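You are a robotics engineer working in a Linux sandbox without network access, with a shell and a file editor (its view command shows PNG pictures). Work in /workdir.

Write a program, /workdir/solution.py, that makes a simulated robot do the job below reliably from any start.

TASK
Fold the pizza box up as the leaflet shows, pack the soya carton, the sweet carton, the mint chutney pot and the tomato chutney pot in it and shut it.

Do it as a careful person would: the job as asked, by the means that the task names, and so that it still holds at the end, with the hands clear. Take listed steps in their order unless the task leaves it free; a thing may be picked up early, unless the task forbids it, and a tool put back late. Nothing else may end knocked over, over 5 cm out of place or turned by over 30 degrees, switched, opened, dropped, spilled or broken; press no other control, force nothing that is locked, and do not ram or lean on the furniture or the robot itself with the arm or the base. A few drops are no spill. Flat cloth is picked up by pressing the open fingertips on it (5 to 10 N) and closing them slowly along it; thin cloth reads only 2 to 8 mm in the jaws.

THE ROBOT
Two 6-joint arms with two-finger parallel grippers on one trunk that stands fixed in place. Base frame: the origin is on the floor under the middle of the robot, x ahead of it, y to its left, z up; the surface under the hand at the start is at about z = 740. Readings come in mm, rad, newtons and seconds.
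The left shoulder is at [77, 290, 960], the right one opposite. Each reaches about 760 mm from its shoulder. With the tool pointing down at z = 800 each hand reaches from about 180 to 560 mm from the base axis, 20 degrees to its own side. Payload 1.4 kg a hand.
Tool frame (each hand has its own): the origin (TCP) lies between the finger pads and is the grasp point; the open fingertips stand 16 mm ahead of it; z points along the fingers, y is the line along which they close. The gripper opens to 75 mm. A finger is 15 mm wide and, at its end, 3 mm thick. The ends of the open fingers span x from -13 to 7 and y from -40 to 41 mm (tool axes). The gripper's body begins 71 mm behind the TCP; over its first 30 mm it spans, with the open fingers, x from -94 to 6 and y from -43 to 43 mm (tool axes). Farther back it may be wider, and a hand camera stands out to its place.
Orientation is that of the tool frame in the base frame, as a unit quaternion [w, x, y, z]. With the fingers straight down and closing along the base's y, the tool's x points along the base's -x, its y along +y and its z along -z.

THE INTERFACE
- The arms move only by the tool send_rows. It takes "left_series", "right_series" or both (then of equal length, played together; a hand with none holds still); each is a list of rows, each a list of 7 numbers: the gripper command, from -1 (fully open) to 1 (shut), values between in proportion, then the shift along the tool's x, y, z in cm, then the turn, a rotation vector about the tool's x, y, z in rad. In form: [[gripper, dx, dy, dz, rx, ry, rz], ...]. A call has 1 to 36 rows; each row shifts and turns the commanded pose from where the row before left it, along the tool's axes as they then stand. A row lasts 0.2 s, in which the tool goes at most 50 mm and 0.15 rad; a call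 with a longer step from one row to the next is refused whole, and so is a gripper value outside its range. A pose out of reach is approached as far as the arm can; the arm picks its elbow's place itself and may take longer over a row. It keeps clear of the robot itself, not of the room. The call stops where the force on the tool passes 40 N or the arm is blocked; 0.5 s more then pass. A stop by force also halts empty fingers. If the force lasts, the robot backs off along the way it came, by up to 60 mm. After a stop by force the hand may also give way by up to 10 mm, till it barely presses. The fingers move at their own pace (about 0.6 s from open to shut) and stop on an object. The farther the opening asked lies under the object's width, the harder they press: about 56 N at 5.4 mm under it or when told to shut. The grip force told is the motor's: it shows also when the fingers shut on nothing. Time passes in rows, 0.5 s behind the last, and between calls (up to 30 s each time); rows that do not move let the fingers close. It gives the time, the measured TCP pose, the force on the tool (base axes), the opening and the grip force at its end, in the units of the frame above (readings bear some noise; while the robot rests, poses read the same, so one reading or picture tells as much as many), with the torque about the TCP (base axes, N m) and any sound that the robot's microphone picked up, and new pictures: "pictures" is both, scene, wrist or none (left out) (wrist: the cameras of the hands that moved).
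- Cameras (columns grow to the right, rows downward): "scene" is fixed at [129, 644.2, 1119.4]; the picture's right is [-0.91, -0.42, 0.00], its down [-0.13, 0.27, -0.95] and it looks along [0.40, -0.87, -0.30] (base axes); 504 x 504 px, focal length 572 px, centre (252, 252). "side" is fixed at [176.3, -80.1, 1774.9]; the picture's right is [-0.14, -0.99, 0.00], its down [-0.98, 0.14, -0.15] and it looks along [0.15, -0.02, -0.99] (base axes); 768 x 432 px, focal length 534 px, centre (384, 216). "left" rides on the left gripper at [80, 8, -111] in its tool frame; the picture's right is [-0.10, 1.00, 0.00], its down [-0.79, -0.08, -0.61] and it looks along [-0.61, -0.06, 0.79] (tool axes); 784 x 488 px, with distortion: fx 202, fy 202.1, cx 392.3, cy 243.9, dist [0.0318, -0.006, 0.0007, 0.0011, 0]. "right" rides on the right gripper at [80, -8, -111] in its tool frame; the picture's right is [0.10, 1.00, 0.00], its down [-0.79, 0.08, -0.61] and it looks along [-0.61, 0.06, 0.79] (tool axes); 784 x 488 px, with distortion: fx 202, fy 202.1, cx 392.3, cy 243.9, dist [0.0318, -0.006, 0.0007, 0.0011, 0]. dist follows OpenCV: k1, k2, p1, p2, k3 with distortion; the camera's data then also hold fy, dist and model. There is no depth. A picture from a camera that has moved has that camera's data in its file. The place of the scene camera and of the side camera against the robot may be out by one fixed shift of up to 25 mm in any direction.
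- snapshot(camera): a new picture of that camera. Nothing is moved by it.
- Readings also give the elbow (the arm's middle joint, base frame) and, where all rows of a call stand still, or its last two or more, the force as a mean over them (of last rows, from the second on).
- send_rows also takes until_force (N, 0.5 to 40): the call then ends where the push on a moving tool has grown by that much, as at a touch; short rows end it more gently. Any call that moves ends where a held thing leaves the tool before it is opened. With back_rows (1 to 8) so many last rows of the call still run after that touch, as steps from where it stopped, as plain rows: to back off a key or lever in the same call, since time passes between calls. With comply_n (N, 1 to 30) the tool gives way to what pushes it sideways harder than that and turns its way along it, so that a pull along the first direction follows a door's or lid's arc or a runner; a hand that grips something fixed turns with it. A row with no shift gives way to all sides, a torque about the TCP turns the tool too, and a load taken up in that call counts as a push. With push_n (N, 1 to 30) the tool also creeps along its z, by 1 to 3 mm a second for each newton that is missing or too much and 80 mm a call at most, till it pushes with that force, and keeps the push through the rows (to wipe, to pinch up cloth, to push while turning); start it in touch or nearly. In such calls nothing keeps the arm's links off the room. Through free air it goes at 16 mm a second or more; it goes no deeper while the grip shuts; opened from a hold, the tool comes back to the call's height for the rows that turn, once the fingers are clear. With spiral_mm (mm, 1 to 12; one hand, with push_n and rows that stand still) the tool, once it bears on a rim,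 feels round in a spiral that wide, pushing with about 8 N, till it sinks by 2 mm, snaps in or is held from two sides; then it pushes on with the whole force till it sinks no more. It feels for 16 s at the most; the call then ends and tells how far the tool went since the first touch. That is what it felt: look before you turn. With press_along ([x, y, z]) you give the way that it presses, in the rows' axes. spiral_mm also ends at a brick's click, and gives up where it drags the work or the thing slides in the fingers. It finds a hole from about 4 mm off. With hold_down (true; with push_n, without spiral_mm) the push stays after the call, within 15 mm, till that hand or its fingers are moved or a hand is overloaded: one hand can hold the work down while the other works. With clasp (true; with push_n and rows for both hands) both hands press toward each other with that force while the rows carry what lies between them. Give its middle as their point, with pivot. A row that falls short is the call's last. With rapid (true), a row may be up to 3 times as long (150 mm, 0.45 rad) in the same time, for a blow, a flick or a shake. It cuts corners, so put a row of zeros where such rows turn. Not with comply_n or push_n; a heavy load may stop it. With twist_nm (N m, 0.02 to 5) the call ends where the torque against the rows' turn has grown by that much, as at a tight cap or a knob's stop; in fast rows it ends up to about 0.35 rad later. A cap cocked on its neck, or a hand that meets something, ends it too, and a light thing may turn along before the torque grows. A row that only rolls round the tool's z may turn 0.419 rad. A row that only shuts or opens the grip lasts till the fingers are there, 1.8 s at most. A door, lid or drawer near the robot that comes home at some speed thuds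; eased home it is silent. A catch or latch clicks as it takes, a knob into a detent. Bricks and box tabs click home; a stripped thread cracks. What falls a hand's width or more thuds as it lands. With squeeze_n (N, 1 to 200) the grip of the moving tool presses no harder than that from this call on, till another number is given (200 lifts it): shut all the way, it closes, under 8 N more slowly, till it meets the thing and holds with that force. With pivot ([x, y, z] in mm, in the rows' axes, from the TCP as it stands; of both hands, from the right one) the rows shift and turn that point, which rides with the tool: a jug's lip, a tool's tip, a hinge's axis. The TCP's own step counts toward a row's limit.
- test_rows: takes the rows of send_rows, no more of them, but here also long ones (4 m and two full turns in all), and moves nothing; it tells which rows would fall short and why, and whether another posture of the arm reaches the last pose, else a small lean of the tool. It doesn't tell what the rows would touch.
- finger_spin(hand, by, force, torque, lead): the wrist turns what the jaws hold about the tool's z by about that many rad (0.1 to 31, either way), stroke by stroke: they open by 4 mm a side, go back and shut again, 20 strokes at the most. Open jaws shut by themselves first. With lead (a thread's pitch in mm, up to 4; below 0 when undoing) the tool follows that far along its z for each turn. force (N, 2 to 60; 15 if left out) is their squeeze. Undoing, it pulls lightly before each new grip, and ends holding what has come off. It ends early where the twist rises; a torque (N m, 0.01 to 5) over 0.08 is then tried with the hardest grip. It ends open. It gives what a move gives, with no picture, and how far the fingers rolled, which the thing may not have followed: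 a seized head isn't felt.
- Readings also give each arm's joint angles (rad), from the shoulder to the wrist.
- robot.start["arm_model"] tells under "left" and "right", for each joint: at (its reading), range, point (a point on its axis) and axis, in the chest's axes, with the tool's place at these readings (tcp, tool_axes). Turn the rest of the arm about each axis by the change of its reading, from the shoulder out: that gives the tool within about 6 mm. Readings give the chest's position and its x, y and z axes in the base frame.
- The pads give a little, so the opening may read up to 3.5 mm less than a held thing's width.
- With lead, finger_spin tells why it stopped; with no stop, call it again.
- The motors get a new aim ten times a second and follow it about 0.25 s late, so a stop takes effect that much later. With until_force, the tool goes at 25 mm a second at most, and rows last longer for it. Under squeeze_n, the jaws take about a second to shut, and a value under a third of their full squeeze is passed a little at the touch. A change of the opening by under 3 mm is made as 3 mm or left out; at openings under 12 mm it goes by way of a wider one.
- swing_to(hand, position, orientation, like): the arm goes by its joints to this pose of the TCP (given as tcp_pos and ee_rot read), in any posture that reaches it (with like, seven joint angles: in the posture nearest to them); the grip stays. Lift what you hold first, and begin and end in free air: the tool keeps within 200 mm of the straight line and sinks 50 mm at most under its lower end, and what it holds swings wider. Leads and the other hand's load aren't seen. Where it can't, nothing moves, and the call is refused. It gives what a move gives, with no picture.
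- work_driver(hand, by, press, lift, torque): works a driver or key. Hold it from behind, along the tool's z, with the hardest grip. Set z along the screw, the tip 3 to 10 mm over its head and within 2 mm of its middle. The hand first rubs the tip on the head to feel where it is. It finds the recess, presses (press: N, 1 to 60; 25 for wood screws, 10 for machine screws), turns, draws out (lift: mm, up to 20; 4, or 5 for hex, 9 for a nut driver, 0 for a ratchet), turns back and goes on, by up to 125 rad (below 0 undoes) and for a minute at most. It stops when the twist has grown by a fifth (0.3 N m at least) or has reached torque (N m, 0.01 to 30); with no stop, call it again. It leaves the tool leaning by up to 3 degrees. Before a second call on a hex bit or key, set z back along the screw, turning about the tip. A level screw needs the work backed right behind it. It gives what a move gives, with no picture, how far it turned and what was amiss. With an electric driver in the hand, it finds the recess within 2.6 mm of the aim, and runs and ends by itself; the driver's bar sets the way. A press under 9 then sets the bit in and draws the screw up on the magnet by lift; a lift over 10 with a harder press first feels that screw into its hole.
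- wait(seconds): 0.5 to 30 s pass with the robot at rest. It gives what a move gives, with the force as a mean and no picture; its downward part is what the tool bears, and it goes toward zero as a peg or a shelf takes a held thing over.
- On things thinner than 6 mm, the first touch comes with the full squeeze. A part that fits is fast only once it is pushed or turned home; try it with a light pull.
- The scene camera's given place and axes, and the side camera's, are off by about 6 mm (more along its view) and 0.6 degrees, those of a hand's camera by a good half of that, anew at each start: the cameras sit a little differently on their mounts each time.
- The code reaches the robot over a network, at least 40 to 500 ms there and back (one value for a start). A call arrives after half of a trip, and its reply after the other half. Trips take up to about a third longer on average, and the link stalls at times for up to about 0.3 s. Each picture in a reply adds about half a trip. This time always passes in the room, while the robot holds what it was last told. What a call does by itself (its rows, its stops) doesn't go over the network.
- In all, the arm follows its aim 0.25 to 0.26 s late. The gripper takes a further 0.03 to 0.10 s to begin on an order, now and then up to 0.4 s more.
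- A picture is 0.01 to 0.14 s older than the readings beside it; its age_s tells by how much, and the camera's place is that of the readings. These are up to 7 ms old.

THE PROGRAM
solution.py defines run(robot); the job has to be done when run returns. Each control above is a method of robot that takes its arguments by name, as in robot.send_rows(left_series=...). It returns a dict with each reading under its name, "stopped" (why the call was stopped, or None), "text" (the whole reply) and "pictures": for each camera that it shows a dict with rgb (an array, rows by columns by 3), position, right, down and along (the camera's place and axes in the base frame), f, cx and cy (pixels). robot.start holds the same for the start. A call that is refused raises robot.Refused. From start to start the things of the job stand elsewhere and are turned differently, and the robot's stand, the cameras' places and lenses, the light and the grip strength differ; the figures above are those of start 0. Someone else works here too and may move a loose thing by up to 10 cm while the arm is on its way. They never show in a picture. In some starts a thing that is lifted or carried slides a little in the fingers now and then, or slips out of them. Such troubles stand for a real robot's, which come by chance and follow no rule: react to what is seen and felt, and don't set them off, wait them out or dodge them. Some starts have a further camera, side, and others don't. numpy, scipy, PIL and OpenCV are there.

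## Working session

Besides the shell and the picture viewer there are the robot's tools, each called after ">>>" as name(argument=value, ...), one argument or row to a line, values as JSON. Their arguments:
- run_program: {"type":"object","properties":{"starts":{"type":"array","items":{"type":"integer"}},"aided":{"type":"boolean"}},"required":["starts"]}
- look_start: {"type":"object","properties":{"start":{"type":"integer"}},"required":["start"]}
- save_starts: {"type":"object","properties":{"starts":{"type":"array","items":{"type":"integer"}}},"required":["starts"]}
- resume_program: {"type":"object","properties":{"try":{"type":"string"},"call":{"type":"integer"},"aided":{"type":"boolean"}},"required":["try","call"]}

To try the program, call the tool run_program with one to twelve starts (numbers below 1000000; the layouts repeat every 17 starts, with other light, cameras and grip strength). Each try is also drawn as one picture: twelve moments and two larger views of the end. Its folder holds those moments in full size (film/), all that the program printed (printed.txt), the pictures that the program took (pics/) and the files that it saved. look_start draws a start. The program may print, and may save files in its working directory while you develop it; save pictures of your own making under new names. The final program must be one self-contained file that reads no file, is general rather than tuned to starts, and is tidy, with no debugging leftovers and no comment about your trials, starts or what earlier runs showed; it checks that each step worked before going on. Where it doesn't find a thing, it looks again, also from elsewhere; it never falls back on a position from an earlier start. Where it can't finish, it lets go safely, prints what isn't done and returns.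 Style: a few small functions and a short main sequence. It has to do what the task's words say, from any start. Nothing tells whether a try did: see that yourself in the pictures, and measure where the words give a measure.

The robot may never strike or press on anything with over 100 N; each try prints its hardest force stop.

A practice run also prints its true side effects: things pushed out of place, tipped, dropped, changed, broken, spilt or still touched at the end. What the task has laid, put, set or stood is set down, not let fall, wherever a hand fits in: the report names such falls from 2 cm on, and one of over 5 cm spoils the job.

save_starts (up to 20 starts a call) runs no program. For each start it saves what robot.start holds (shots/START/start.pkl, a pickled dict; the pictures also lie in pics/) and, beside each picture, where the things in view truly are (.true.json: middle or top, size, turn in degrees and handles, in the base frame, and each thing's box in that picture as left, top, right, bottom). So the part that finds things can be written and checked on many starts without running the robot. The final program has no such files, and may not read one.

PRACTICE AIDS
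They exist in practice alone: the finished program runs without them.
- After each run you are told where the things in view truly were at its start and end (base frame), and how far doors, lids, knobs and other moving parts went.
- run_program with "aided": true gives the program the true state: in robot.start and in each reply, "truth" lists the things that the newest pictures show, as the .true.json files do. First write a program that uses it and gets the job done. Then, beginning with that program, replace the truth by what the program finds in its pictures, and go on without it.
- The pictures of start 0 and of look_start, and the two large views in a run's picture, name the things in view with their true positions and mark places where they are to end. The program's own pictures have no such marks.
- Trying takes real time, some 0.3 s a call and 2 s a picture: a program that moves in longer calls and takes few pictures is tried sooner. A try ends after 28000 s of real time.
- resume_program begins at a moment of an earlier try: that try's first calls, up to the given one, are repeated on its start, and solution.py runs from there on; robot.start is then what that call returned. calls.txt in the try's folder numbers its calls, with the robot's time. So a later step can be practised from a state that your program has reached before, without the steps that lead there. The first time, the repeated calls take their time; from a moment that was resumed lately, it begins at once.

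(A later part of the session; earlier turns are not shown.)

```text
truly, at the start (base frame, mm): pizza box middle [413.0, -171.0, 741.0], turned -166.0 degrees; soya carton middle [458.0, 157.0, 764.0], turned -88.0 degrees; pizza box inside top [413.0, -173.0, 743.0], turned -166.0 degrees; sweet carton middle [537.0, 159.0, 760.0], turned -88.0 degrees; mint chutney pot middle [305.0, 152.0, 763.0], turned -88.0 degrees; tomato chutney pot middle [380.0, 154.0, 763.0], turned -88.0 degrees; pizza box right front ear middle [276.0, -84.0, 741.0], turned to -0.0 degrees (shut 90.0, open 0.0); pizza box front wall middle [385.0, -58.0, 741.0], turned to -0.0 degrees (shut 90.0, open 0.0); pizza box wall top middle [378.0, -30.0, 741.0], turned to -0.0 degrees (shut 90.0, open 0.0); pizza box inner wall middle [372.0, -3.0, 741.0], turned to 0.0 degrees (shut 90.0, open 0.0); pizza box right side middle [304.0, -198.0, 741.0], turned to 0.0 degrees (shut 90.0, open 0.0); pizza box left front ear middle [493.0, -31.0, 741.0], turned to -0.0 degrees (shut 90.0, open 0.0); snack board middle [420.0, 155.0, 744.0], turned -88.0 degrees; pizza box left side middle [521.0, -145.0, 741.0], turned to 0.0 degrees (shut 90.0, open 0.0); pizza box right back ear middle [332.0, -311.0, 741.0], turned to 0.0 degrees (shut 90.0, open 0.0); pizza box back wall middle [440.0, -285.0, 741.0], turned to -0.0 degrees (shut 90.0, open 0.0)
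truly, at the end (base frame, mm): pizza box middle [354.0, -97.0, 741.0], turned -175.0 degrees; soya carton middle [398.0, -117.0, 759.0], turned -85.0 degrees; pizza box inside top [354.0, -99.0, 743.0], turned -175.0 degrees; sweet carton middle [322.0, -147.0, 755.0], turned 5.0 degrees; mint chutney pot middle [345.0, -58.0, 758.0], turned 5.0 degrees; tomato chutney pot middle [305.0, -99.0, 758.0], turned -172.0 degrees; pizza box lid middle [355.0, -102.0, 788.0], turned to 91.8 degrees (shut 90.0, open 0.0); pizza box wall top middle [346.0, -9.0, 792.0], turned to 89.8 degrees (shut 90.0, open 0.0); pizza box right lid wing middle [272.0, -106.0, 769.0], turned to 87.9 degrees (shut 90.0, open 0.0); pizza box right side middle [268.0, -105.0, 767.0], turned to 89.4 degrees (shut 90.0, open 0.0); pizza box right front ear middle [289.0, -14.0, 767.0], turned to 89.6 degrees (shut 90.0, open 0.0); pizza box inner wall middle [347.0, -12.0, 767.0], turned to 89.4 degrees (shut 90.0, open 0.0); pizza box lid flap middle [347.0, -16.0, 765.0], turned to 88.5 degrees (shut 90.0, open 0.0); pizza box front wall middle [346.0, -5.0, 767.0], turned to 89.4 degrees (shut 90.0, open 0.0); pizza box right back ear middle [304.0, -190.0, 767.0], turned to 89.8 degrees (shut 90.0, open 0.0); pizza box left front ear middle [404.0, -4.0, 767.0], turned to 89.6 degrees (shut 90.0, open 0.0)
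truly, parts that move: pizza box right front ear turns from 90 (shut) to 0 (open) degrees: -0 at the start, -22 to 159 on the way, 89.6 at the end; pizza box front wall turns from 90 (shut) to 0 (open) degrees: -0 at the start, -0 to 90.9 on the way, 89.4 at the end; pizza box wall top turns from 90 (shut) to 0 (open) degrees: -0 at the start, -0 to 98.6 on the way, 89.8 at the end; pizza box inner wall turns from 90 (shut) to 0 (open) degrees: 0 at the start, 0 to 109.2 on the way, 89.4 at the end; pizza box right side turns from 90 (shut) to 0 (open) degrees: 0 at the start, 0 to 144.5 on the way, 89.4 at the end; pizza box left front ear turns from 90 (shut) to 0 (open) degrees: -0 at the start, -14 to 169.2 on the way, 89.6 at the end; pizza box left side turns from 90 (shut) to 0 (open) degrees: 0 at the start, 0 to 141.4 on the way, 89.4 at the end; pizza box right back ear turns from 90 (shut) to 0 (open) degrees: 0 at the start, -22 to 155.2 on the way, 89.8 at the end

start 38: the program ran to its end; ended at 1835 s after 1024 calls; force stops 1, the hardest at 40 N; side effects: none; picture: runs/111_start38/film.png
truly, at the start (base frame, mm): pizza box middle [415.0, -174.0, 741.0], turned -176.0 degrees; soya carton middle [332.0, 220.0, 764.0], turned 2.0 degrees; pizza box inside top [415.0, -176.0, 743.0], turned -176.0 degrees; sweet carton middle [329.0, 299.0, 760.0], turned 2.0 degrees; mint chutney pot middle [339.0, 67.0, 763.0], turned 2.0 degrees; tomato chutney pot middle [336.0, 142.0, 763.0], turned 2.0 degrees; pizza box right front ear middle [296.0, -64.0, 741.0], turned to -0.0 degrees (shut 90.0, open 0.0); pizza box right side middle [304.0, -181.0, 741.0], turned to 0.0 degrees (shut 90.0, open 0.0); pizza box front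 wall middle [407.0, -57.0, 741.0], turned to -0.0 degrees (shut 90.0, open 0.0); pizza box wall top middle [405.0, -29.0, 741.0], turned to -0.0 degrees (shut 90.0, open 0.0); pizza box inner wall middle [404.0, -1.0, 741.0], turned to 0.0 degrees (shut 90.0, open 0.0); snack board middle [334.0, 182.0, 744.0], turned 2.0 degrees; pizza box right back ear middle [312.0, -297.0, 741.0], turned to 0.0 degrees (shut 90.0, open 0.0); pizza box back wall middle [423.0, -290.0, 741.0], turned to -0.0 degrees (shut 90.0, open 0.0); pizza box left front ear middle [519.0, -49.0, 741.0], turned to -0.0 degrees (shut 90.0, open 0.0); pizza box left side middle [527.0, -166.0, 741.0], turned to 0.0 degrees (shut 90.0, open 0.0)
truly, at the end (base frame, mm): pizza box middle [377.0, -112.0, 741.0], turned -177.0 degrees; soya carton middle [329.0, 206.0, 764.0], turned 13.0 degrees; pizza box inside top [377.0, -114.0, 743.0], turned -177.0 degrees; sweet carton middle [329.0, 299.0, 760.0], turned 2.0 degrees; mint chutney pot middle [339.0, 67.0, 763.0], turned 2.0 degrees; tomato chutney pot middle [352.0, 152.0, 768.0], turned 15.0 degrees; snack board middle [334.0, 182.0, 744.0], turned 2.0 degrees; pizza box lid flap middle [391.0, -405.0, 851.0], turned to 73.1 degrees (shut 90.0, open 0.0); pizza box right lid wing middle [304.0, -328.0, 816.0], turned to 86.5 degrees (shut 90.0, open 0.0); pizza box wall top middle [373.0, -24.0, 792.0], turned to 86.4 degrees (shut 90.0, open 0.0); pizza box front wall middle [373.0, -20.0, 767.0], turned to 89.4 degrees (shut 90.0, open 0.0); pizza box right front ear middle [316.0, -26.0, 767.0], turned to 89.6 degrees (shut 90.0, open 0.0); pizza box inner wall middle [373.0, -27.0, 767.0], turned to 92.8 degrees (shut 90.0, open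 0.0); pizza box lid middle [387.0, -329.0, 796.0], turned to -1.0 degrees (shut 90.0, open 0.0); pizza box left front ear middle [431.0, -21.0, 767.0], turned to 89.6 degrees (shut 90.0, open 0.0); pizza box left lid wing middle [470.0, -320.0, 816.0], turned to 86.4 degrees (shut 90.0, open 0.0)
truly, parts that move: pizza box right front ear turns from 90 (shut) to 0 (open) degrees: -0 at the start, -10.5 to 154.2 on the way, 89.6 at the end; pizza box right side turns from 90 (shut) to 0 (open) degrees: 0 at the start, 0 to 140.3 on the way, 89 at the end; pizza box front wall turns from 90 (shut) to 0 (open) degrees: -0 at the start, -0 to 90.7 on the way, 89.4 at the end; pizza box wall top turns from 90 (shut) to 0 (open) degrees: -0 at the start, -0 to 98.5 on the way, 86.4 at the end; pizza box inner wall turns from 90 (shut) to 0 (open) degrees: 0 at the start, 0 to 110.3 on the way, 92.8 at the end; pizza box right back ear turns from 90 (shut) to 0 (open) degrees: 0 at the start, -10.5 to 158.8 on the way, 84.8 at the end; pizza box back wall turns from 90 (shut) to 0 (open) degrees: -0 at the start, -0.2 to 24.4 on the way, 24.4 at the end; pizza box left front ear turns from 90 (shut) to 0 (open) degrees: -0 at the start, -11.7 to 165.5 on the way, 89.6 at the end

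start 39: the program ran to its end; ended at 1114 s after 635 calls; force stops 0; side effects: none; picture: runs/111_start39/film.png
truly, at the start (base frame, mm): pizza box middle [357.0, -129.0, 741.0], turned 171.0 degrees; soya carton middle [404.0, 201.0, 764.0], turned -118.0 degrees; pizza box inside top [357.0, -131.0, 743.0], turned 171.0 degrees; sweet carton middle [474.0, 165.0, 760.0], turned -118.0 degrees; mint chutney pot middle [269.0, 272.0, 763.0], turned -118.0 degrees; tomato chutney pot middle [335.0, 238.0, 763.0], turned -118.0 degrees; pizza box right front ear middle [265.0, 4.0, 741.0], turned to -0.0 degrees (shut 90.0, open 0.0); pizza box right side middle [247.0, -112.0, 741.0], turned to 0.0 degrees (shut 90.0, open 0.0); pizza box front wall middle [375.0, -14.0, 741.0], turned to -0.0 degrees (shut 90.0, open 0.0); pizza box wall top middle [379.0, 14.0, 741.0], turned to -0.0 degrees (shut 90.0, open 0.0); pizza box inner wall middle [384.0, 42.0, 741.0], turned to 0.0 degrees (shut 90.0, open 0.0); pizza box right back ear middle [229.0, -227.0, 741.0], turned to 0.0 degrees (shut 90.0, open 0.0); pizza box left front ear middle [485.0, -30.0, 741.0], turned to -0.0 degrees (shut 90.0, open 0.0); snack board middle [371.0, 219.0, 744.0], turned -118.0 degrees; pizza box left side middle [468.0, -146.0, 741.0], turned to 0.0 degrees (shut 90.0, open 0.0); pizza box back wall middle [339.0, -245.0, 741.0], turned to -0.0 degrees (shut 90.0, open 0.0)
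truly, at the end (base frame, mm): pizza box middle [377.0, -93.0, 741.0], turned -177.0 degrees; soya carton middle [421.0, -116.0, 759.0], turned 93.0 degrees; pizza box inside top [377.0, -95.0, 743.0], turned -177.0 degrees; sweet carton middle [347.0, -142.0, 755.0], turned -177.0 degrees; mint chutney pot middle [366.0, -55.0, 758.0], turned -115.0 degrees; tomato chutney pot middle [333.0, -87.0, 758.0], turned 67.0 degrees; pizza box lid middle [377.0, -98.0, 789.0], turned to 91.5 degrees (shut 90.0, open 0.0); pizza box wall top middle [373.0, -5.0, 792.0], turned to 89.0 degrees (shut 90.0, open 0.0); pizza box right lid wing middle [294.0, -99.0, 769.0], turned to 87.9 degrees (shut 90.0, open 0.0); pizza box right side middle [290.0, -97.0, 767.0], turned to 89.4 degrees (shut 90.0, open 0.0); pizza box right front ear middle [315.0, -7.0, 767.0], turned to 89.6 degrees (shut 90.0, open 0.0); pizza box inner wall middle [373.0, -8.0, 767.0], turned to 90.2 degrees (shut 90.0, open 0.0); pizza box lid flap middle [373.0, -12.0, 765.0], turned to 88.8 degrees (shut 90.0, open 0.0); pizza box front wall middle [372.0, -1.0, 767.0], turned to 89.4 degrees (shut 90.0, open 0.0); pizza box right back ear middle [322.0, -184.0, 767.0], turned to 89.9 degrees (shut 90.0, open 0.0); pizza box left front ear middle [430.0, -2.0, 767.0], turned to 89.6 degrees (shut 90.0, open 0.0)
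truly, parts that move: pizza box right front ear turns from 90 (shut) to 0 (open) degrees: -0 at the start, -18.7 to 154.2 on the way, 89.6 at the end; pizza box right side turns from 90 (shut) to 0 (open) degrees: 0 at the start, 0 to 143.2 on the way, 89.4 at the end; pizza box front wall turns from 90 (shut) to 0 (open) degrees: -0 at the start, -0 to 90.7 on the way, 89.4 at the end; pizza box wall top turns from 90 (shut) to 0 (open) degrees: -0 at the start, -0 to 98.3 on the way, 89 at the end; pizza box inner wall turns from 90 (shut) to 0 (open) degrees: 0 at the start, 0 to 108.7 on the way, 90.2 at the end; pizza box right back ear turns from 90 (shut) to 0 (open) degrees: 0 at the start, -18.6 to 161.4 on the way, 89.9 at the end; pizza box left front ear turns from 90 (shut) to 0 (open) degrees: -0 at the start, -14.1 to 170.8 on the way, 89.6 at the end; pizza box left side turns from 90 (shut) to 0 (open) degrees: 0 at the start, 0 to 141.4 on the way, 89.5 at the end

start 40: the program ran to its end; ended at 991 s after 553 calls; force stops 0; side effects: none; picture: runs/111_start40/film.png
truly, at the start (base frame, mm): pizza box middle [413.0, -59.0, 741.0], turned 172.0 degrees; soya carton middle [421.0, 238.0, 764.0], turned -88.0 degrees; pizza box inside top [413.0, -60.0, 743.0], turned 172.0 degrees; sweet carton middle [500.0, 241.0, 760.0], turned -88.0 degrees; mint chutney pot middle [268.0, 233.0, 763.0], turned -88.0 degrees; tomato chutney pot middle [343.0, 236.0, 763.0], turned -88.0 degrees; pizza box right side middle [303.0, -43.0, 741.0], turned to 0.0 degrees (shut 90.0, open 0.0); snack board middle [383.0, 237.0, 744.0], turned -88.0 degrees; pizza box right front ear middle [319.0, 73.0, 741.0], turned to -0.0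 degrees (shut 90.0, open 0.0); pizza box right back ear middle [287.0, -158.0, 741.0], turned to 0.0 degrees (shut 90.0, open 0.0); pizza box front wall middle [430.0, 57.0, 741.0], turned to -0.0 degrees (shut 90.0, open 0.0); pizza box wall top middle [434.0, 85.0, 741.0], turned to -0.0 degrees (shut 90.0, open 0.0); pizza box back wall middle [397.0, -174.0, 741.0], turned to -0.0 degrees (shut 90.0, open 0.0); pizza box inner wall middle [438.0, 113.0, 741.0], turned to 0.0 degrees (shut 90.0, open 0.0); pizza box left side middle [524.0, -74.0, 741.0], turned to 0.0 degrees (shut 90.0, open 0.0); pizza box right lid wing middle [280.0, -274.0, 741.0], turned to 0.0 degrees (shut 90.0, open 0.0)
truly, at the end (base frame, mm): pizza box middle [375.0, -90.0, 741.0], turned -174.0 degrees; soya carton middle [419.0, -107.0, 759.0], turned -85.0 degrees; pizza box inside top [375.0, -91.0, 743.0], turned -174.0 degrees; sweet carton middle [343.0, -139.0, 755.0], turned 5.0 degrees; mint chutney pot middle [363.0, -51.0, 758.0], turned 5.0 degrees; tomato chutney pot middle [331.0, -85.0, 758.0], turned 97.0 degrees; pizza box lid middle [376.0, -94.0, 789.0], turned to 91.5 degrees (shut 90.0, open 0.0); pizza box wall top middle [366.0, -2.0, 792.0], turned to 84.4 degrees (shut 90.0, open 0.0); pizza box right lid wing middle [293.0, -100.0, 769.0], turned to 87.9 degrees (shut 90.0, open 0.0); pizza box right side middle [289.0, -99.0, 767.0], turned to 89.3 degrees (shut 90.0, open 0.0); pizza box right front ear middle [309.0, -8.0, 767.0], turned to 89.6 degrees (shut 90.0, open 0.0); pizza box inner wall middle [367.0, -6.0, 768.0], turned to 94.8 degrees (shut 90.0, open 0.0); pizza box lid flap middle [367.0, -9.0, 765.0], turned to 88.8 degrees (shut 90.0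, open 0.0); pizza box front wall middle [366.0, 2.0, 767.0], turned to 89.4 degrees (shut 90.0, open 0.0); pizza box left front ear middle [424.0, 4.0, 767.0], turned to 89.6 degrees (shut 90.0, open 0.0); pizza box right back ear middle [326.0, -184.0, 767.0], turned to 89.9 degrees (shut 90.0, open 0.0)
truly, parts that move: pizza box right side turns from 90 (shut) to 0 (open) degrees: 0 at the start, 0 to 139 on the way, 89.3 at the end; pizza box right front ear turns from 90 (shut) to 0 (open) degrees: -0 at the start, -8.5 to 158.3 on the way, 89.6 at the end; pizza box right back ear turns from 90 (shut) to 0 (open) degrees: 0 at the start, -8.5 to 156.2 on the way, 89.9 at the end; pizza box front wall turns from 90 (shut) to 0 (open) degrees: -0 at the start, -0 to 90.8 on the way, 89.4 at the end; pizza box wall top turns from 90 (shut) to 0 (open) degrees: -0 at the start, -0 to 98.4 on the way, 84.4 at the end; pizza box back wall turns from 90 (shut) to 0 (open) degrees: -0 at the start, -0.8 to 90.4 on the way, 90.4 at the end; pizza box inner wall turns from 90 (shut) to 0 (open) degrees: 0 at the start, 0 to 109.9 on the way, 94.8 at the end; pizza box left side turns from 90 (shut) to 0 (open) degrees: 0 at the start, 0 to 140.6 on the way, 89.3 at the end

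start 41: the program ran to its end; ended at 1328 s after 637 calls; force stops 0; side effects: none; picture: runs/111_start41/film.png
truly, at the start (base frame, mm): pizza box middle [480.0, -217.0, 741.0], turned 163.0 degrees; soya carton middle [484.0, 93.0, 764.0], turned -85.0 degrees; pizza box inside top [479.0, -218.0, 743.0], turned 163.0 degrees; sweet carton middle [563.0, 100.0, 760.0], turned -85.0 degrees; mint chutney pot middle [332.0, 79.0, 763.0], turned -85.0 degrees; tomato chutney pot middle [406.0, 86.0, 763.0], turned -85.0 degrees; pizza box right side middle [373.0, -185.0, 741.0], turned to 0.0 degrees (shut 90.0, open 0.0); pizza box right front ear middle [407.0, -72.0, 741.0], turned to -0.0 degrees (shut 90.0, open 0.0); pizza box right back ear middle [339.0, -296.0, 741.0], turned to 0.0 degrees (shut 90.0, open 0.0); pizza box front wall middle [513.0, -105.0, 741.0], turned to -0.0 degrees (shut 90.0, open 0.0); pizza box wall top middle [522.0, -78.0, 741.0], turned to -0.0 degrees (shut 90.0, open 0.0); pizza box back wall middle [446.0, -329.0, 741.0], turned to -0.0 degrees (shut 90.0, open 0.0); pizza box inner wall middle [530.0, -51.0, 741.0], turned to 0.0 degrees (shut 90.0, open 0.0); snack board middle [446.0, 89.0, 744.0], turned -85.0 degrees; pizza box right lid wing middle [316.0, -409.0, 741.0], turned to 0.0 degrees (shut 90.0, open 0.0); pizza box left side middle [587.0, -249.0, 741.0], turned to 0.0 degrees (shut 90.0, open 0.0)
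truly, at the end (base frame, mm): pizza box middle [363.0, -91.0, 741.0], turned -174.0 degrees; soya carton middle [407.0, -110.0, 759.0], turned -82.0 degrees; pizza box inside top [363.0, -93.0, 743.0], turned -174.0 degrees; sweet carton middle [336.0, -142.0, 755.0], turned 6.0 degrees; mint chutney pot middle [351.0, -55.0, 758.0], turned -20.0 degrees; tomato chutney pot middle [319.0, -89.0, 758.0], turned -166.0 degrees; pizza box lid middle [363.0, -96.0, 789.0], turned to 91.1 degrees (shut 90.0, open 0.0); pizza box wall top middle [353.0, -3.0, 792.0], turned to 89.0 degrees (shut 90.0, open 0.0); pizza box right lid wing middle [281.0, -102.0, 770.0], turned to 87.9 degrees (shut 90.0, open 0.0); pizza box right side middle [276.0, -101.0, 767.0], turned to 89.3 degrees (shut 90.0, open 0.0); pizza box right front ear middle [296.0, -10.0, 767.0], turned to 89.6 degrees (shut 90.0, open 0.0); pizza box lid flap middle [354.0, -11.0, 767.0], turned to 89.2 degrees (shut 90.0, open 0.0); pizza box inner wall middle [354.0, -7.0, 767.0], turned to 90.1 degrees (shut 90.0, open 0.0); pizza box front wall middle [353.0, 0.0, 767.0], turned to 89.4 degrees (shut 90.0, open 0.0); pizza box left front ear middle [410.0, 3.0, 767.0], turned to 89.6 degrees (shut 90.0, open 0.0); pizza box right back ear middle [314.0, -186.0, 767.0], turned to 89.8 degrees (shut 90.0, open 0.0)
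truly, parts that move: pizza box right side turns from 90 (shut) to 0 (open) degrees: 0 at the start, 0 to 141 on the way, 89.3 at the end; pizza box right front ear turns from 90 (shut) to 0 (open) degrees: -0 at the start, -13.1 to 154.5 on the way, 89.6 at the end; pizza box right back ear turns from 90 (shut) to 0 (open) degrees: 0 at the start, -13.1 to 156.5 on the way, 89.8 at the end; pizza box front wall turns from 90 (shut) to 0 (open) degrees: -0 at the start, -0 to 90.7 on the way, 89.4 at the end; pizza box wall top turns from 90 (shut) to 0 (open) degrees: -0 at the start, -0.1 to 98.4 on the way, 89 at the end; pizza box back wall turns from 90 (shut) to 0 (open) degrees: -0 at the start, -0.5 to 90.3 on the way, 90.3 at the end; pizza box inner wall turns from 90 (shut) to 0 (open) degrees: 0 at the start, 0 to 109.2 on the way, 90.1 at the end; pizza box right lid wing turns from 90 (shut) to 0 (open) degrees: 0 at the start, 0 to 172 on the way, 87.9 at the end

start 44: the program ran to its end; ended at 1017 s after 547 calls; force stops 0; side effects: none; picture: runs/111_start44/film.png
truly, at the start (base frame, mm): pizza box middle [432.0, -262.0, 741.0], turned 174.0 degrees; soya carton middle [418.0, 85.0, 764.0], turned -94.0 degrees; pizza box inside top [432.0, -264.0, 743.0], turned 174.0 degrees; sweet carton middle [497.0, 80.0, 760.0], turned -94.0 degrees; mint chutney pot middle [266.0, 95.0, 763.0], turned -94.0 degrees; tomato chutney pot middle [341.0, 90.0, 763.0], turned -94.0 degrees; snack board middle [380.0, 88.0, 744.0], turned -94.0 degrees; pizza box right front ear middle [334.0, -134.0, 741.0], turned to -0.0 degrees (shut 90.0, open 0.0); pizza box right side middle [321.0, -251.0, 741.0], turned to 0.0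 degrees (shut 90.0, open 0.0); pizza box inner wall middle [451.0, -90.0, 741.0], turned to 0.0 degrees (shut 90.0, open 0.0); pizza box front wall middle [445.0, -146.0, 741.0], turned to -0.0 degrees (shut 90.0, open 0.0); pizza box wall top middle [448.0, -118.0, 741.0], turned to -0.0 degrees (shut 90.0, open 0.0); pizza box right back ear middle [309.0, -366.0, 741.0], turned to 0.0 degrees (shut 90.0, open 0.0); pizza box back wall middle [420.0, -379.0, 741.0], turned to -0.0 degrees (shut 90.0, open 0.0); pizza box left front ear middle [556.0, -157.0, 741.0], turned to -0.0 degrees (shut 90.0, open 0.0); pizza box left side middle [543.0, -274.0, 741.0], turned to 0.0 degrees (shut 90.0, open 0.0)
truly, at the end (base frame, mm): pizza box middle [365.0, -83.0, 741.0], turned -172.0 degrees; soya carton middle [412.0, -102.0, 759.0], turned -82.0 degrees; pizza box inside top [365.0, -84.0, 743.0], turned -172.0 degrees; sweet carton middle [339.0, -136.0, 755.0], turned 8.0 degrees; mint chutney pot middle [357.0, -48.0, 758.0], turned 3.0 degrees; tomato chutney pot middle [319.0, -79.0, 758.0], turned -143.0 degrees; pizza box lid middle [365.0, -87.0, 788.0], turned to 91.8 degrees (shut 90.0, open 0.0); pizza box wall top middle [353.0, 5.0, 792.0], turned to 90.0 degrees (shut 90.0, open 0.0); pizza box right lid wing middle [283.0, -96.0, 769.0], turned to 87.9 degrees (shut 90.0, open 0.0); pizza box right side middle [279.0, -94.0, 767.0], turned to 89.4 degrees (shut 90.0, open 0.0); pizza box right front ear middle [296.0, -3.0, 767.0], turned to 89.6 degrees (shut 90.0, open 0.0); pizza box inner wall middle [354.0, 1.0, 767.0], turned to 89.2 degrees (shut 90.0, open 0.0); pizza box lid flap middle [354.0, -2.0, 764.0], turned to 88.5 degrees (shut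 90.0, open 0.0); pizza box front wall middle [353.0, 8.0, 767.0], turned to 89.4 degrees (shut 90.0, open 0.0); pizza box right back ear middle [318.0, -178.0, 767.0], turned to 89.9 degrees (shut 90.0, open 0.0); pizza box left front ear middle [410.0, 13.0, 767.0], turned to 89.6 degrees (shut 90.0, open 0.0)
truly, parts that move: pizza box right front ear turns from 90 (shut) to 0 (open) degrees: -0 at the start, -11.2 to 159.4 on the way, 89.6 at the end; pizza box right side turns from 90 (shut) to 0 (open) degrees: 0 at the start, 0 to 140.2 on the way, 89.4 at the end; pizza box inner wall turns from 90 (shut) to 0 (open) degrees: 0 at the start, 0 to 108.8 on the way, 89.2 at the end; pizza box front wall turns from 90 (shut) to 0 (open) degrees: -0 at the start, -0 to 90.7 on the way, 89.4 at the end; pizza box wall top turns from 90 (shut) to 0 (open) degrees: -0 at the start, -0 to 98.4 on the way, 90 at the end; pizza box right back ear turns from 90 (shut) to 0 (open) degrees: 0 at the start, -11.1 to 163.7 on the way, 89.9 at the end; pizza box back wall turns from 90 (shut) to 0 (open) degrees: -0 at the start, -1.9 to 90.4 on the way, 90.4 at the end; pizza box left front ear turns from 90 (shut) to 0 (open) degrees: -0 at the start, -14.7 to 169.5 on the way, 89.6 at the end

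start 45: the program ran to its end; ended at 1364 s after 651 calls; force stops 1, the hardest at 45 N; side effects: none; picture: runs/111_start45/film.png
truly, at the start (base frame, mm): pizza box middle [470.0, -152.0, 741.0], turned 162.0 degrees; soya carton middle [472.0, 148.0, 764.0], turned -75.0 degrees; pizza box inside top [469.0, -153.0, 743.0], turned 162.0 degrees; sweet carton middle [548.0, 168.0, 760.0], turned -75.0 degrees; mint chutney pot middle [324.0, 108.0, 763.0], turned -75.0 degrees; tomato chutney pot middle [397.0, 128.0, 763.0], turned -75.0 degrees; pizza box right side middle [364.0, -117.0, 741.0], turned to 0.0 degrees (shut 90.0, open 0.0); pizza box right back ear middle [328.0, -227.0, 741.0], turned to 0.0 degrees (shut 90.0, open 0.0); pizza box right front ear middle [400.0, -5.0, 741.0], turned to -0.0 degrees (shut 90.0, open 0.0); pizza box back wall middle [433.0, -263.0, 741.0], turned to -0.0 degrees (shut 90.0, open 0.0); pizza box front wall middle [506.0, -41.0, 741.0], turned to -0.0 degrees (shut 90.0, open 0.0); pizza box wall top middle [515.0, -14.0, 741.0], turned to -0.0 degrees (shut 90.0, open 0.0); pizza box inner wall middle [524.0, 13.0, 741.0], turned to 0.0 degrees (shut 90.0, open 0.0); pizza box right lid wing middle [301.0, -340.0, 741.0], turned to 0.0 degrees (shut 90.0, open 0.0); snack board middle [435.0, 138.0, 744.0], turned -75.0 degrees; pizza box left side middle [576.0, -186.0, 741.0], turned to 0.0 degrees (shut 90.0, open 0.0)
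truly, at the end (base frame, mm): pizza box middle [383.0, -96.0, 741.0], turned -177.0 degrees; soya carton middle [426.0, -115.0, 759.0], turned -87.0 degrees; pizza box inside top [383.0, -98.0, 743.0], turned -177.0 degrees; sweet carton middle [351.0, -143.0, 755.0], turned 3.0 degrees; mint chutney pot middle [372.0, -62.0, 758.0], turned 16.0 degrees; tomato chutney pot middle [337.0, -91.0, 758.0], turned -161.0 degrees; pizza box lid middle [383.0, -101.0, 789.0], turned to 91.8 degrees (shut 90.0, open 0.0); pizza box wall top middle [379.0, -8.0, 791.0], turned to 91.5 degrees (shut 90.0, open 0.0); pizza box right lid wing middle [300.0, -102.0, 769.0], turned to 87.9 degrees (shut 90.0, open 0.0); pizza box right side middle [296.0, -100.0, 767.0], turned to 89.4 degrees (shut 90.0, open 0.0); pizza box right front ear middle [322.0, -10.0, 767.0], turned to 89.6 degrees (shut 90.0, open 0.0); pizza box inner wall middle [379.0, -11.0, 767.0], turned to 87.7 degrees (shut 90.0, open 0.0); pizza box lid flap middle [379.0, -15.0, 765.0], turned to 88.5 degrees (shut 90.0, open 0.0); pizza box front wall middle [379.0, -4.0, 767.0], turned to 89.4 degrees (shut 90.0, open 0.0); pizza box right back ear middle [328.0, -187.0, 767.0], turned to 89.7 degrees (shut 90.0, open 0.0); pizza box left front ear middle [436.0, -5.0, 767.0], turned to 89.6 degrees (shut 90.0, open 0.0)
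truly, parts that move: pizza box right side turns from 90 (shut) to 0 (open) degrees: 0 at the start, 0 to 143.3 on the way, 89.4 at the end; pizza box right back ear turns from 90 (shut) to 0 (open) degrees: 0 at the start, -18.9 to 158.6 on the way, 89.7 at the end; pizza box right front ear turns from 90 (shut) to 0 (open) degrees: -0 at the start, -18.9 to 151.5 on the way, 89.6 at the end; pizza box back wall turns from 90 (shut) to 0 (open) degrees: -0 at the start, -1.7 to 90.1 on the way, 90.1 at the end; pizza box front wall turns from 90 (shut) to 0 (open) degrees: -0 at the start, -0 to 90.7 on the way, 89.4 at the end; pizza box wall top turns from 90 (shut) to 0 (open) degrees: -0 at the start, -0 to 98 on the way, 91.5 at the end; pizza box inner wall turns from 90 (shut) to 0 (open) degrees: 0 at the start, 0 to 109.9 on the way, 87.7 at the end; pizza box right lid wing turns from 90 (shut) to 0 (open) degrees: 0 at the start, 0 to 171.9 on the way, 87.9 at the end

start 46: the program ran to its end; ended at 1409 s after 780 calls; force stops 1, the hardest at 40 N; side effects: sweet pack is still touched; picture: runs/111_start46/film.png
truly, at the start (base frame, mm): pizza box middle [515.0, -134.0, 741.0], turned 162.0 degrees; soya carton middle [425.0, 301.0, 764.0], turned 63.0 degrees; pizza box inside top [515.0, -136.0, 743.0], turned 162.0 degrees; sweet carton middle [355.0, 337.0, 760.0], turned 63.0 degrees; mint chutney pot middle [561.0, 231.0, 763.0], turned 63.0 degrees; tomato chutney pot middle [495.0, 265.0, 763.0], turned 63.0 degrees; snack board middle [459.0, 284.0, 744.0], turned 63.0 degrees; pizza box right side middle [409.0, -100.0, 741.0], turned to 0.0 degrees (shut 90.0, open 0.0); pizza box right back ear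 middle [374.0, -211.0, 741.0], turned to 0.0 degrees (shut 90.0, open 0.0); pizza box right front ear middle [444.0, 12.0, 741.0], turned to -0.0 degrees (shut 90.0, open 0.0); pizza box right lid wing middle [349.0, -324.0, 741.0], turned to 0.0 degrees (shut 90.0, open 0.0); pizza box back wall middle [480.0, -245.0, 741.0], turned to -0.0 degrees (shut 90.0, open 0.0); pizza box front wall middle [550.0, -23.0, 741.0], turned to -0.0 degrees (shut 90.0, open 0.0); pizza box wall top middle [559.0, 4.0, 741.0], turned to -0.0 degrees (shut 90.0, open 0.0); pizza box inner wall middle [567.0, 31.0, 741.0], turned to 0.0 degrees (shut 90.0, open 0.0); pizza box lid middle [447.0, -352.0, 741.0], turned to 0.0 degrees (shut 90.0, open 0.0)
truly, at the end (base frame, mm): pizza box middle [394.0, -72.0, 741.0], turned -175.0 degrees; soya carton middle [432.0, -94.0, 759.0], turned -90.0 degrees; pizza box inside top [394.0, -74.0, 743.0], turned -175.0 degrees; sweet carton middle [368.0, -116.0, 755.0], turned 6.0 degrees; mint chutney pot middle [383.0, -43.0, 758.0], turned 115.0 degrees; tomato chutney pot middle [347.0, -75.0, 758.0], turned -50.0 degrees; pizza box right back ear middle [344.0, -169.0, 767.0], turned to 82.6 degrees (shut 90.0, open 0.0); pizza box back wall middle [405.0, -186.0, 752.0], turned to 25.4 degrees (shut 90.0, open 0.0); pizza box right side middle [307.0, -81.0, 767.0], turned to 89.3 degrees (shut 90.0, open 0.0); pizza box left back ear middle [460.0, -156.0, 766.0], turned to 86.4 degrees (shut 90.0, open 0.0); pizza box left side middle [480.0, -64.0, 767.0], turned to 90.5 degrees (shut 90.0, open 0.0); pizza box inner wall middle [386.0, 12.0, 767.0], turned to 87.4 degrees (shut 90.0, open 0.0); pizza box wall top middle [385.0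, 16.0, 791.0], turned to 91.8 degrees (shut 90.0, open 0.0); pizza box right front ear middle [328.0, 10.0, 767.0], turned to 89.6 degrees (shut 90.0, open 0.0); pizza box front wall middle [385.0, 19.0, 767.0], turned to 89.4 degrees (shut 90.0, open 0.0); pizza box left front ear middle [442.0, 21.0, 766.0], turned to 89.6 degrees (shut 90.0, open 0.0)
truly, parts that move: pizza box right side turns from 90 (shut) to 0 (open) degrees: 0 at the start, 0 to 143.5 on the way, 89.3 at the end; pizza box right back ear turns from 90 (shut) to 0 (open) degrees: 0 at the start, -19.4 to 164.1 on the way, 82.6 at the end; pizza box right front ear turns from 90 (shut) to 0 (open) degrees: -0 at the start, -19.4 to 156.1 on the way, 89.6 at the end; pizza box right lid wing turns from 90 (shut) to 0 (open) degrees: 0 at the start, 0 to 167.1 on the way, 86.5 at the end; pizza box back wall turns from 90 (shut) to 0 (open) degrees: -0 at the start, -1.3 to 62.2 on the way, 25.4 at the end; pizza box front wall turns from 90 (shut) to 0 (open) degrees: -0 at the start, -0 to 90.7 on the way, 89.4 at the end; pizza box wall top turns from 90 (shut) to 0 (open) degrees: -0 at the start, -0.1 to 98.5 on the way, 91.8 at the end; pizza box inner wall turns from 90 (shut) to 0 (open) degrees: 0 at the start, 0 to 109.1 on the way, 87.4 at the end

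start 47: the program ran to its end; ended at 1287 s after 645 calls; force stops 1, the hardest at 40 N; side effects: none; picture: runs/111_start47/film.png
truly, at the start (base frame, mm): pizza box middle [392.0, -180.0, 741.0], turned -172.0 degrees; soya carton middle [381.0, 186.0, 764.0], turned -101.0 degrees; pizza box inside top [393.0, -182.0, 743.0], turned -172.0 degrees; sweet carton middle [459.0, 171.0, 760.0], turned -101.0 degrees; mint chutney pot middle [231.0, 216.0, 763.0], turned -101.0 degrees; tomato chutney pot middle [305.0, 201.0, 763.0], turned -101.0 degrees; pizza box right front ear middle [266.0, -79.0, 741.0], turned to -0.0 degrees (shut 90.0, open 0.0); pizza box front wall middle [376.0, -64.0, 741.0], turned to -0.0 degrees (shut 90.0, open 0.0); pizza box wall top middle [373.0, -36.0, 741.0], turned to -0.0 degrees (shut 90.0, open 0.0); snack board middle [344.0, 194.0, 744.0], turned -101.0 degrees; pizza box right side middle [282.0, -195.0, 741.0], turned to 0.0 degrees (shut 90.0, open 0.0); pizza box inner wall middle [369.0, -8.0, 741.0], turned to 0.0 degrees (shut 90.0, open 0.0); pizza box left front ear middle [487.0, -48.0, 741.0], turned to -0.0 degrees (shut 90.0, open 0.0); pizza box right back ear middle [298.0, -310.0, 741.0], turned to 0.0 degrees (shut 90.0, open 0.0); pizza box left side middle [503.0, -165.0, 741.0], turned to 0.0 degrees (shut 90.0, open 0.0); pizza box back wall middle [409.0, -296.0, 741.0], turned to -0.0 degrees (shut 90.0, open 0.0)
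truly, at the end (base frame, mm): pizza box middle [367.0, -93.0, 741.0], turned -176.0 degrees; soya carton middle [409.0, -116.0, 759.0], turned -87.0 degrees; pizza box inside top [367.0, -95.0, 743.0], turned -176.0 degrees; sweet carton middle [337.0, -144.0, 755.0], turned 4.0 degrees; mint chutney pot middle [355.0, -57.0, 758.0], turned -98.0 degrees; tomato chutney pot middle [323.0, -90.0, 758.0], turned -125.0 degrees; pizza box lid middle [368.0, -100.0, 789.0], turned to 94.3 degrees (shut 90.0, open 0.0); pizza box wall top middle [362.0, -5.0, 792.0], turned to 88.6 degrees (shut 90.0, open 0.0); pizza box right lid wing middle [285.0, -103.0, 769.0], turned to 87.9 degrees (shut 90.0, open 0.0); pizza box right side middle [281.0, -99.0, 767.0], turned to 89.6 degrees (shut 90.0, open 0.0); pizza box right front ear middle [304.0, -9.0, 767.0], turned to 89.6 degrees (shut 90.0, open 0.0); pizza box inner wall middle [362.0, -9.0, 767.0], turned to 90.6 degrees (shut 90.0, open 0.0); pizza box lid flap middle [362.0, -13.0, 765.0], turned to 85.4 degrees (shut 90.0, open 0.0); pizza box front wall middle [362.0, -2.0, 767.0], turned to 89.4 degrees (shut 90.0, open 0.0); pizza box right back ear middle [314.0, -185.0, 767.0], turned to 89.4 degrees (shut 90.0, open 0.0); pizza box left front ear middle [419.0, -1.0, 767.0], turned to 89.6 degrees (shut 90.0, open 0.0)
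truly, parts that move: pizza box right front ear turns from 90 (shut) to 0 (open) degrees: -0 at the start, -18.1 to 154.2 on the way, 89.6 at the end; pizza box front wall turns from 90 (shut) to 0 (open) degrees: -0 at the start, -0 to 90.7 on the way, 89.4 at the end; pizza box wall top turns from 90 (shut) to 0 (open) degrees: -0 at the start, -0 to 98.2 on the way, 88.6 at the end; pizza box right side turns from 90 (shut) to 0 (open) degrees: 0 at the start, 0 to 143 on the way, 89.6 at the end; pizza box inner wall turns from 90 (shut) to 0 (open) degrees: 0 at the start, 0 to 109.5 on the way, 90.6 at the end; pizza box left front ear turns from 90 (shut) to 0 (open) degrees: -0 at the start, -12.5 to 172 on the way, 89.6 at the end; pizza box right back ear turns from 90 (shut) to 0 (open) degrees: 0 at the start, -18.1 to 161.9 on the way, 89.4 at the end; pizza box left side turns from 90 (shut) to 0 (open) degrees: 0 at the start, 0 to 140.7 on the way, 89.6 at the end
```

```bash
cd /workdir && ls && ./brief 111 | cut -c1-220 | head -80
```

```text
brief
build
dev
lg
mk
pics
pr
prs
pt
runs
shots
sm
solution.py
src
start0
tmp
111_start34: 49=0|50=1|163 MISHAP the right hand fell short side+=61 box(389,-205,0,185,0)|196=2|285=3|321=4|383=5|484=6|512=7|597=8|599 shut? [258, 0] 0.033 93.4 86.8 |619 shut? [377, 376] 0.017 91.1 88.3 back=90 be+=90
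111_start35: 35=0|36=1|138=2|226=3|267=4|318=5|444=6|478=7|589=8|591 shut? [233, 0] 0.068 91.1 89.7 |615 shut? [378, 378] 0.061 90.9 88.2 be+=90 back=90 be-=90|615=9|
111_start36: 66=0|67=1| ## stopped 78 row 4 (left hand): the force on the tool passed its limit at 40 N (the read|79 MISHAP stopped in row 4 (left hand): the force on the tool passed its limit at 40 N (th|219=2|318=3|365
111_start37: 42=0|43=1|155=2|239=3|280=4|327=5|429=6|453=7|545=8|547 shut? [249, 0] 0.047 95.2 85.6 |567 shut? [371, 371] 0.055 90.8 88.4 be+=90 back=90|567=9|
111_start38: 39=0|40=1|121=2|218=3|259=4| ## stopped 314 row 1 (left hand): the force on the tool passed its limit at 40 N (the rea|314 MISHAP stopped in row 1 (left hand): the force on the tool passed its limit at 40 N 
111_start39: 50=0|51=1|165=2|271=3|311=4|362=5|476=6|520=7|613=8|615 shut? [320, 113] 0.024 94.3 84.9 |635 shut? [382, 364] 0.014 91.0 88.4 be+=90 back=90 be-=90|635=9|
111_start40: 35=0|36=1|113=2|201=3|238=4|283=5|390=6|426=7|529=8|531 shut? [320, 0] 0.027 94.8 84.4 |553 shut? [364, 363] 0.004 89.9 89.4 be+=90 back=90 be-=90|553=9|
111_start41: 48=0|49=1|144=2|245=3|291=4|353=5|468=6|504=7|613=8|615 shut? [180, 0] 0.033 95.1 86.5 |637 shut? [309, 297] 0.065 91.1 87.9 be+=90 back=90 side-=89|637=9|
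111_start44: 35=0|36=1|113=2|197=3|239=4|300=5|409=6|436=7|525=8|527 shut? [195, 0] 0.010 94.9 85.5 |547 shut? [338, 338] 0.039 92.1 87.6 be+=90 back=90|547=9|
111_start45: 49=0|50=1|166=2|270=3|311=4| ## 352 left hand out of reach, approached as far as the arm can : row 1 (row 1: the arm c| ## stopped 371 row 1 (left hand): the force on the tool passed its limit at 45 N (the r
111_start46: 65=0|66=1|170=2|263=3|307 MISHAP the front wall does not rise |345=4| ## stopped 393 row 1 (left hand): the force on the tool passed its limit at 40 N (the rea|393 MISHAP stopped in row 1 (left hand): the fo
111_start47: 35=0|36=1| ## stopped 56 row 3 (left hand): the force on the tool passed its limit at 40 N (the read|57 MISHAP stopped in row 3 (left hand): the force on the tool passed its limit at 40 N (th|171=2|261=3|301
```

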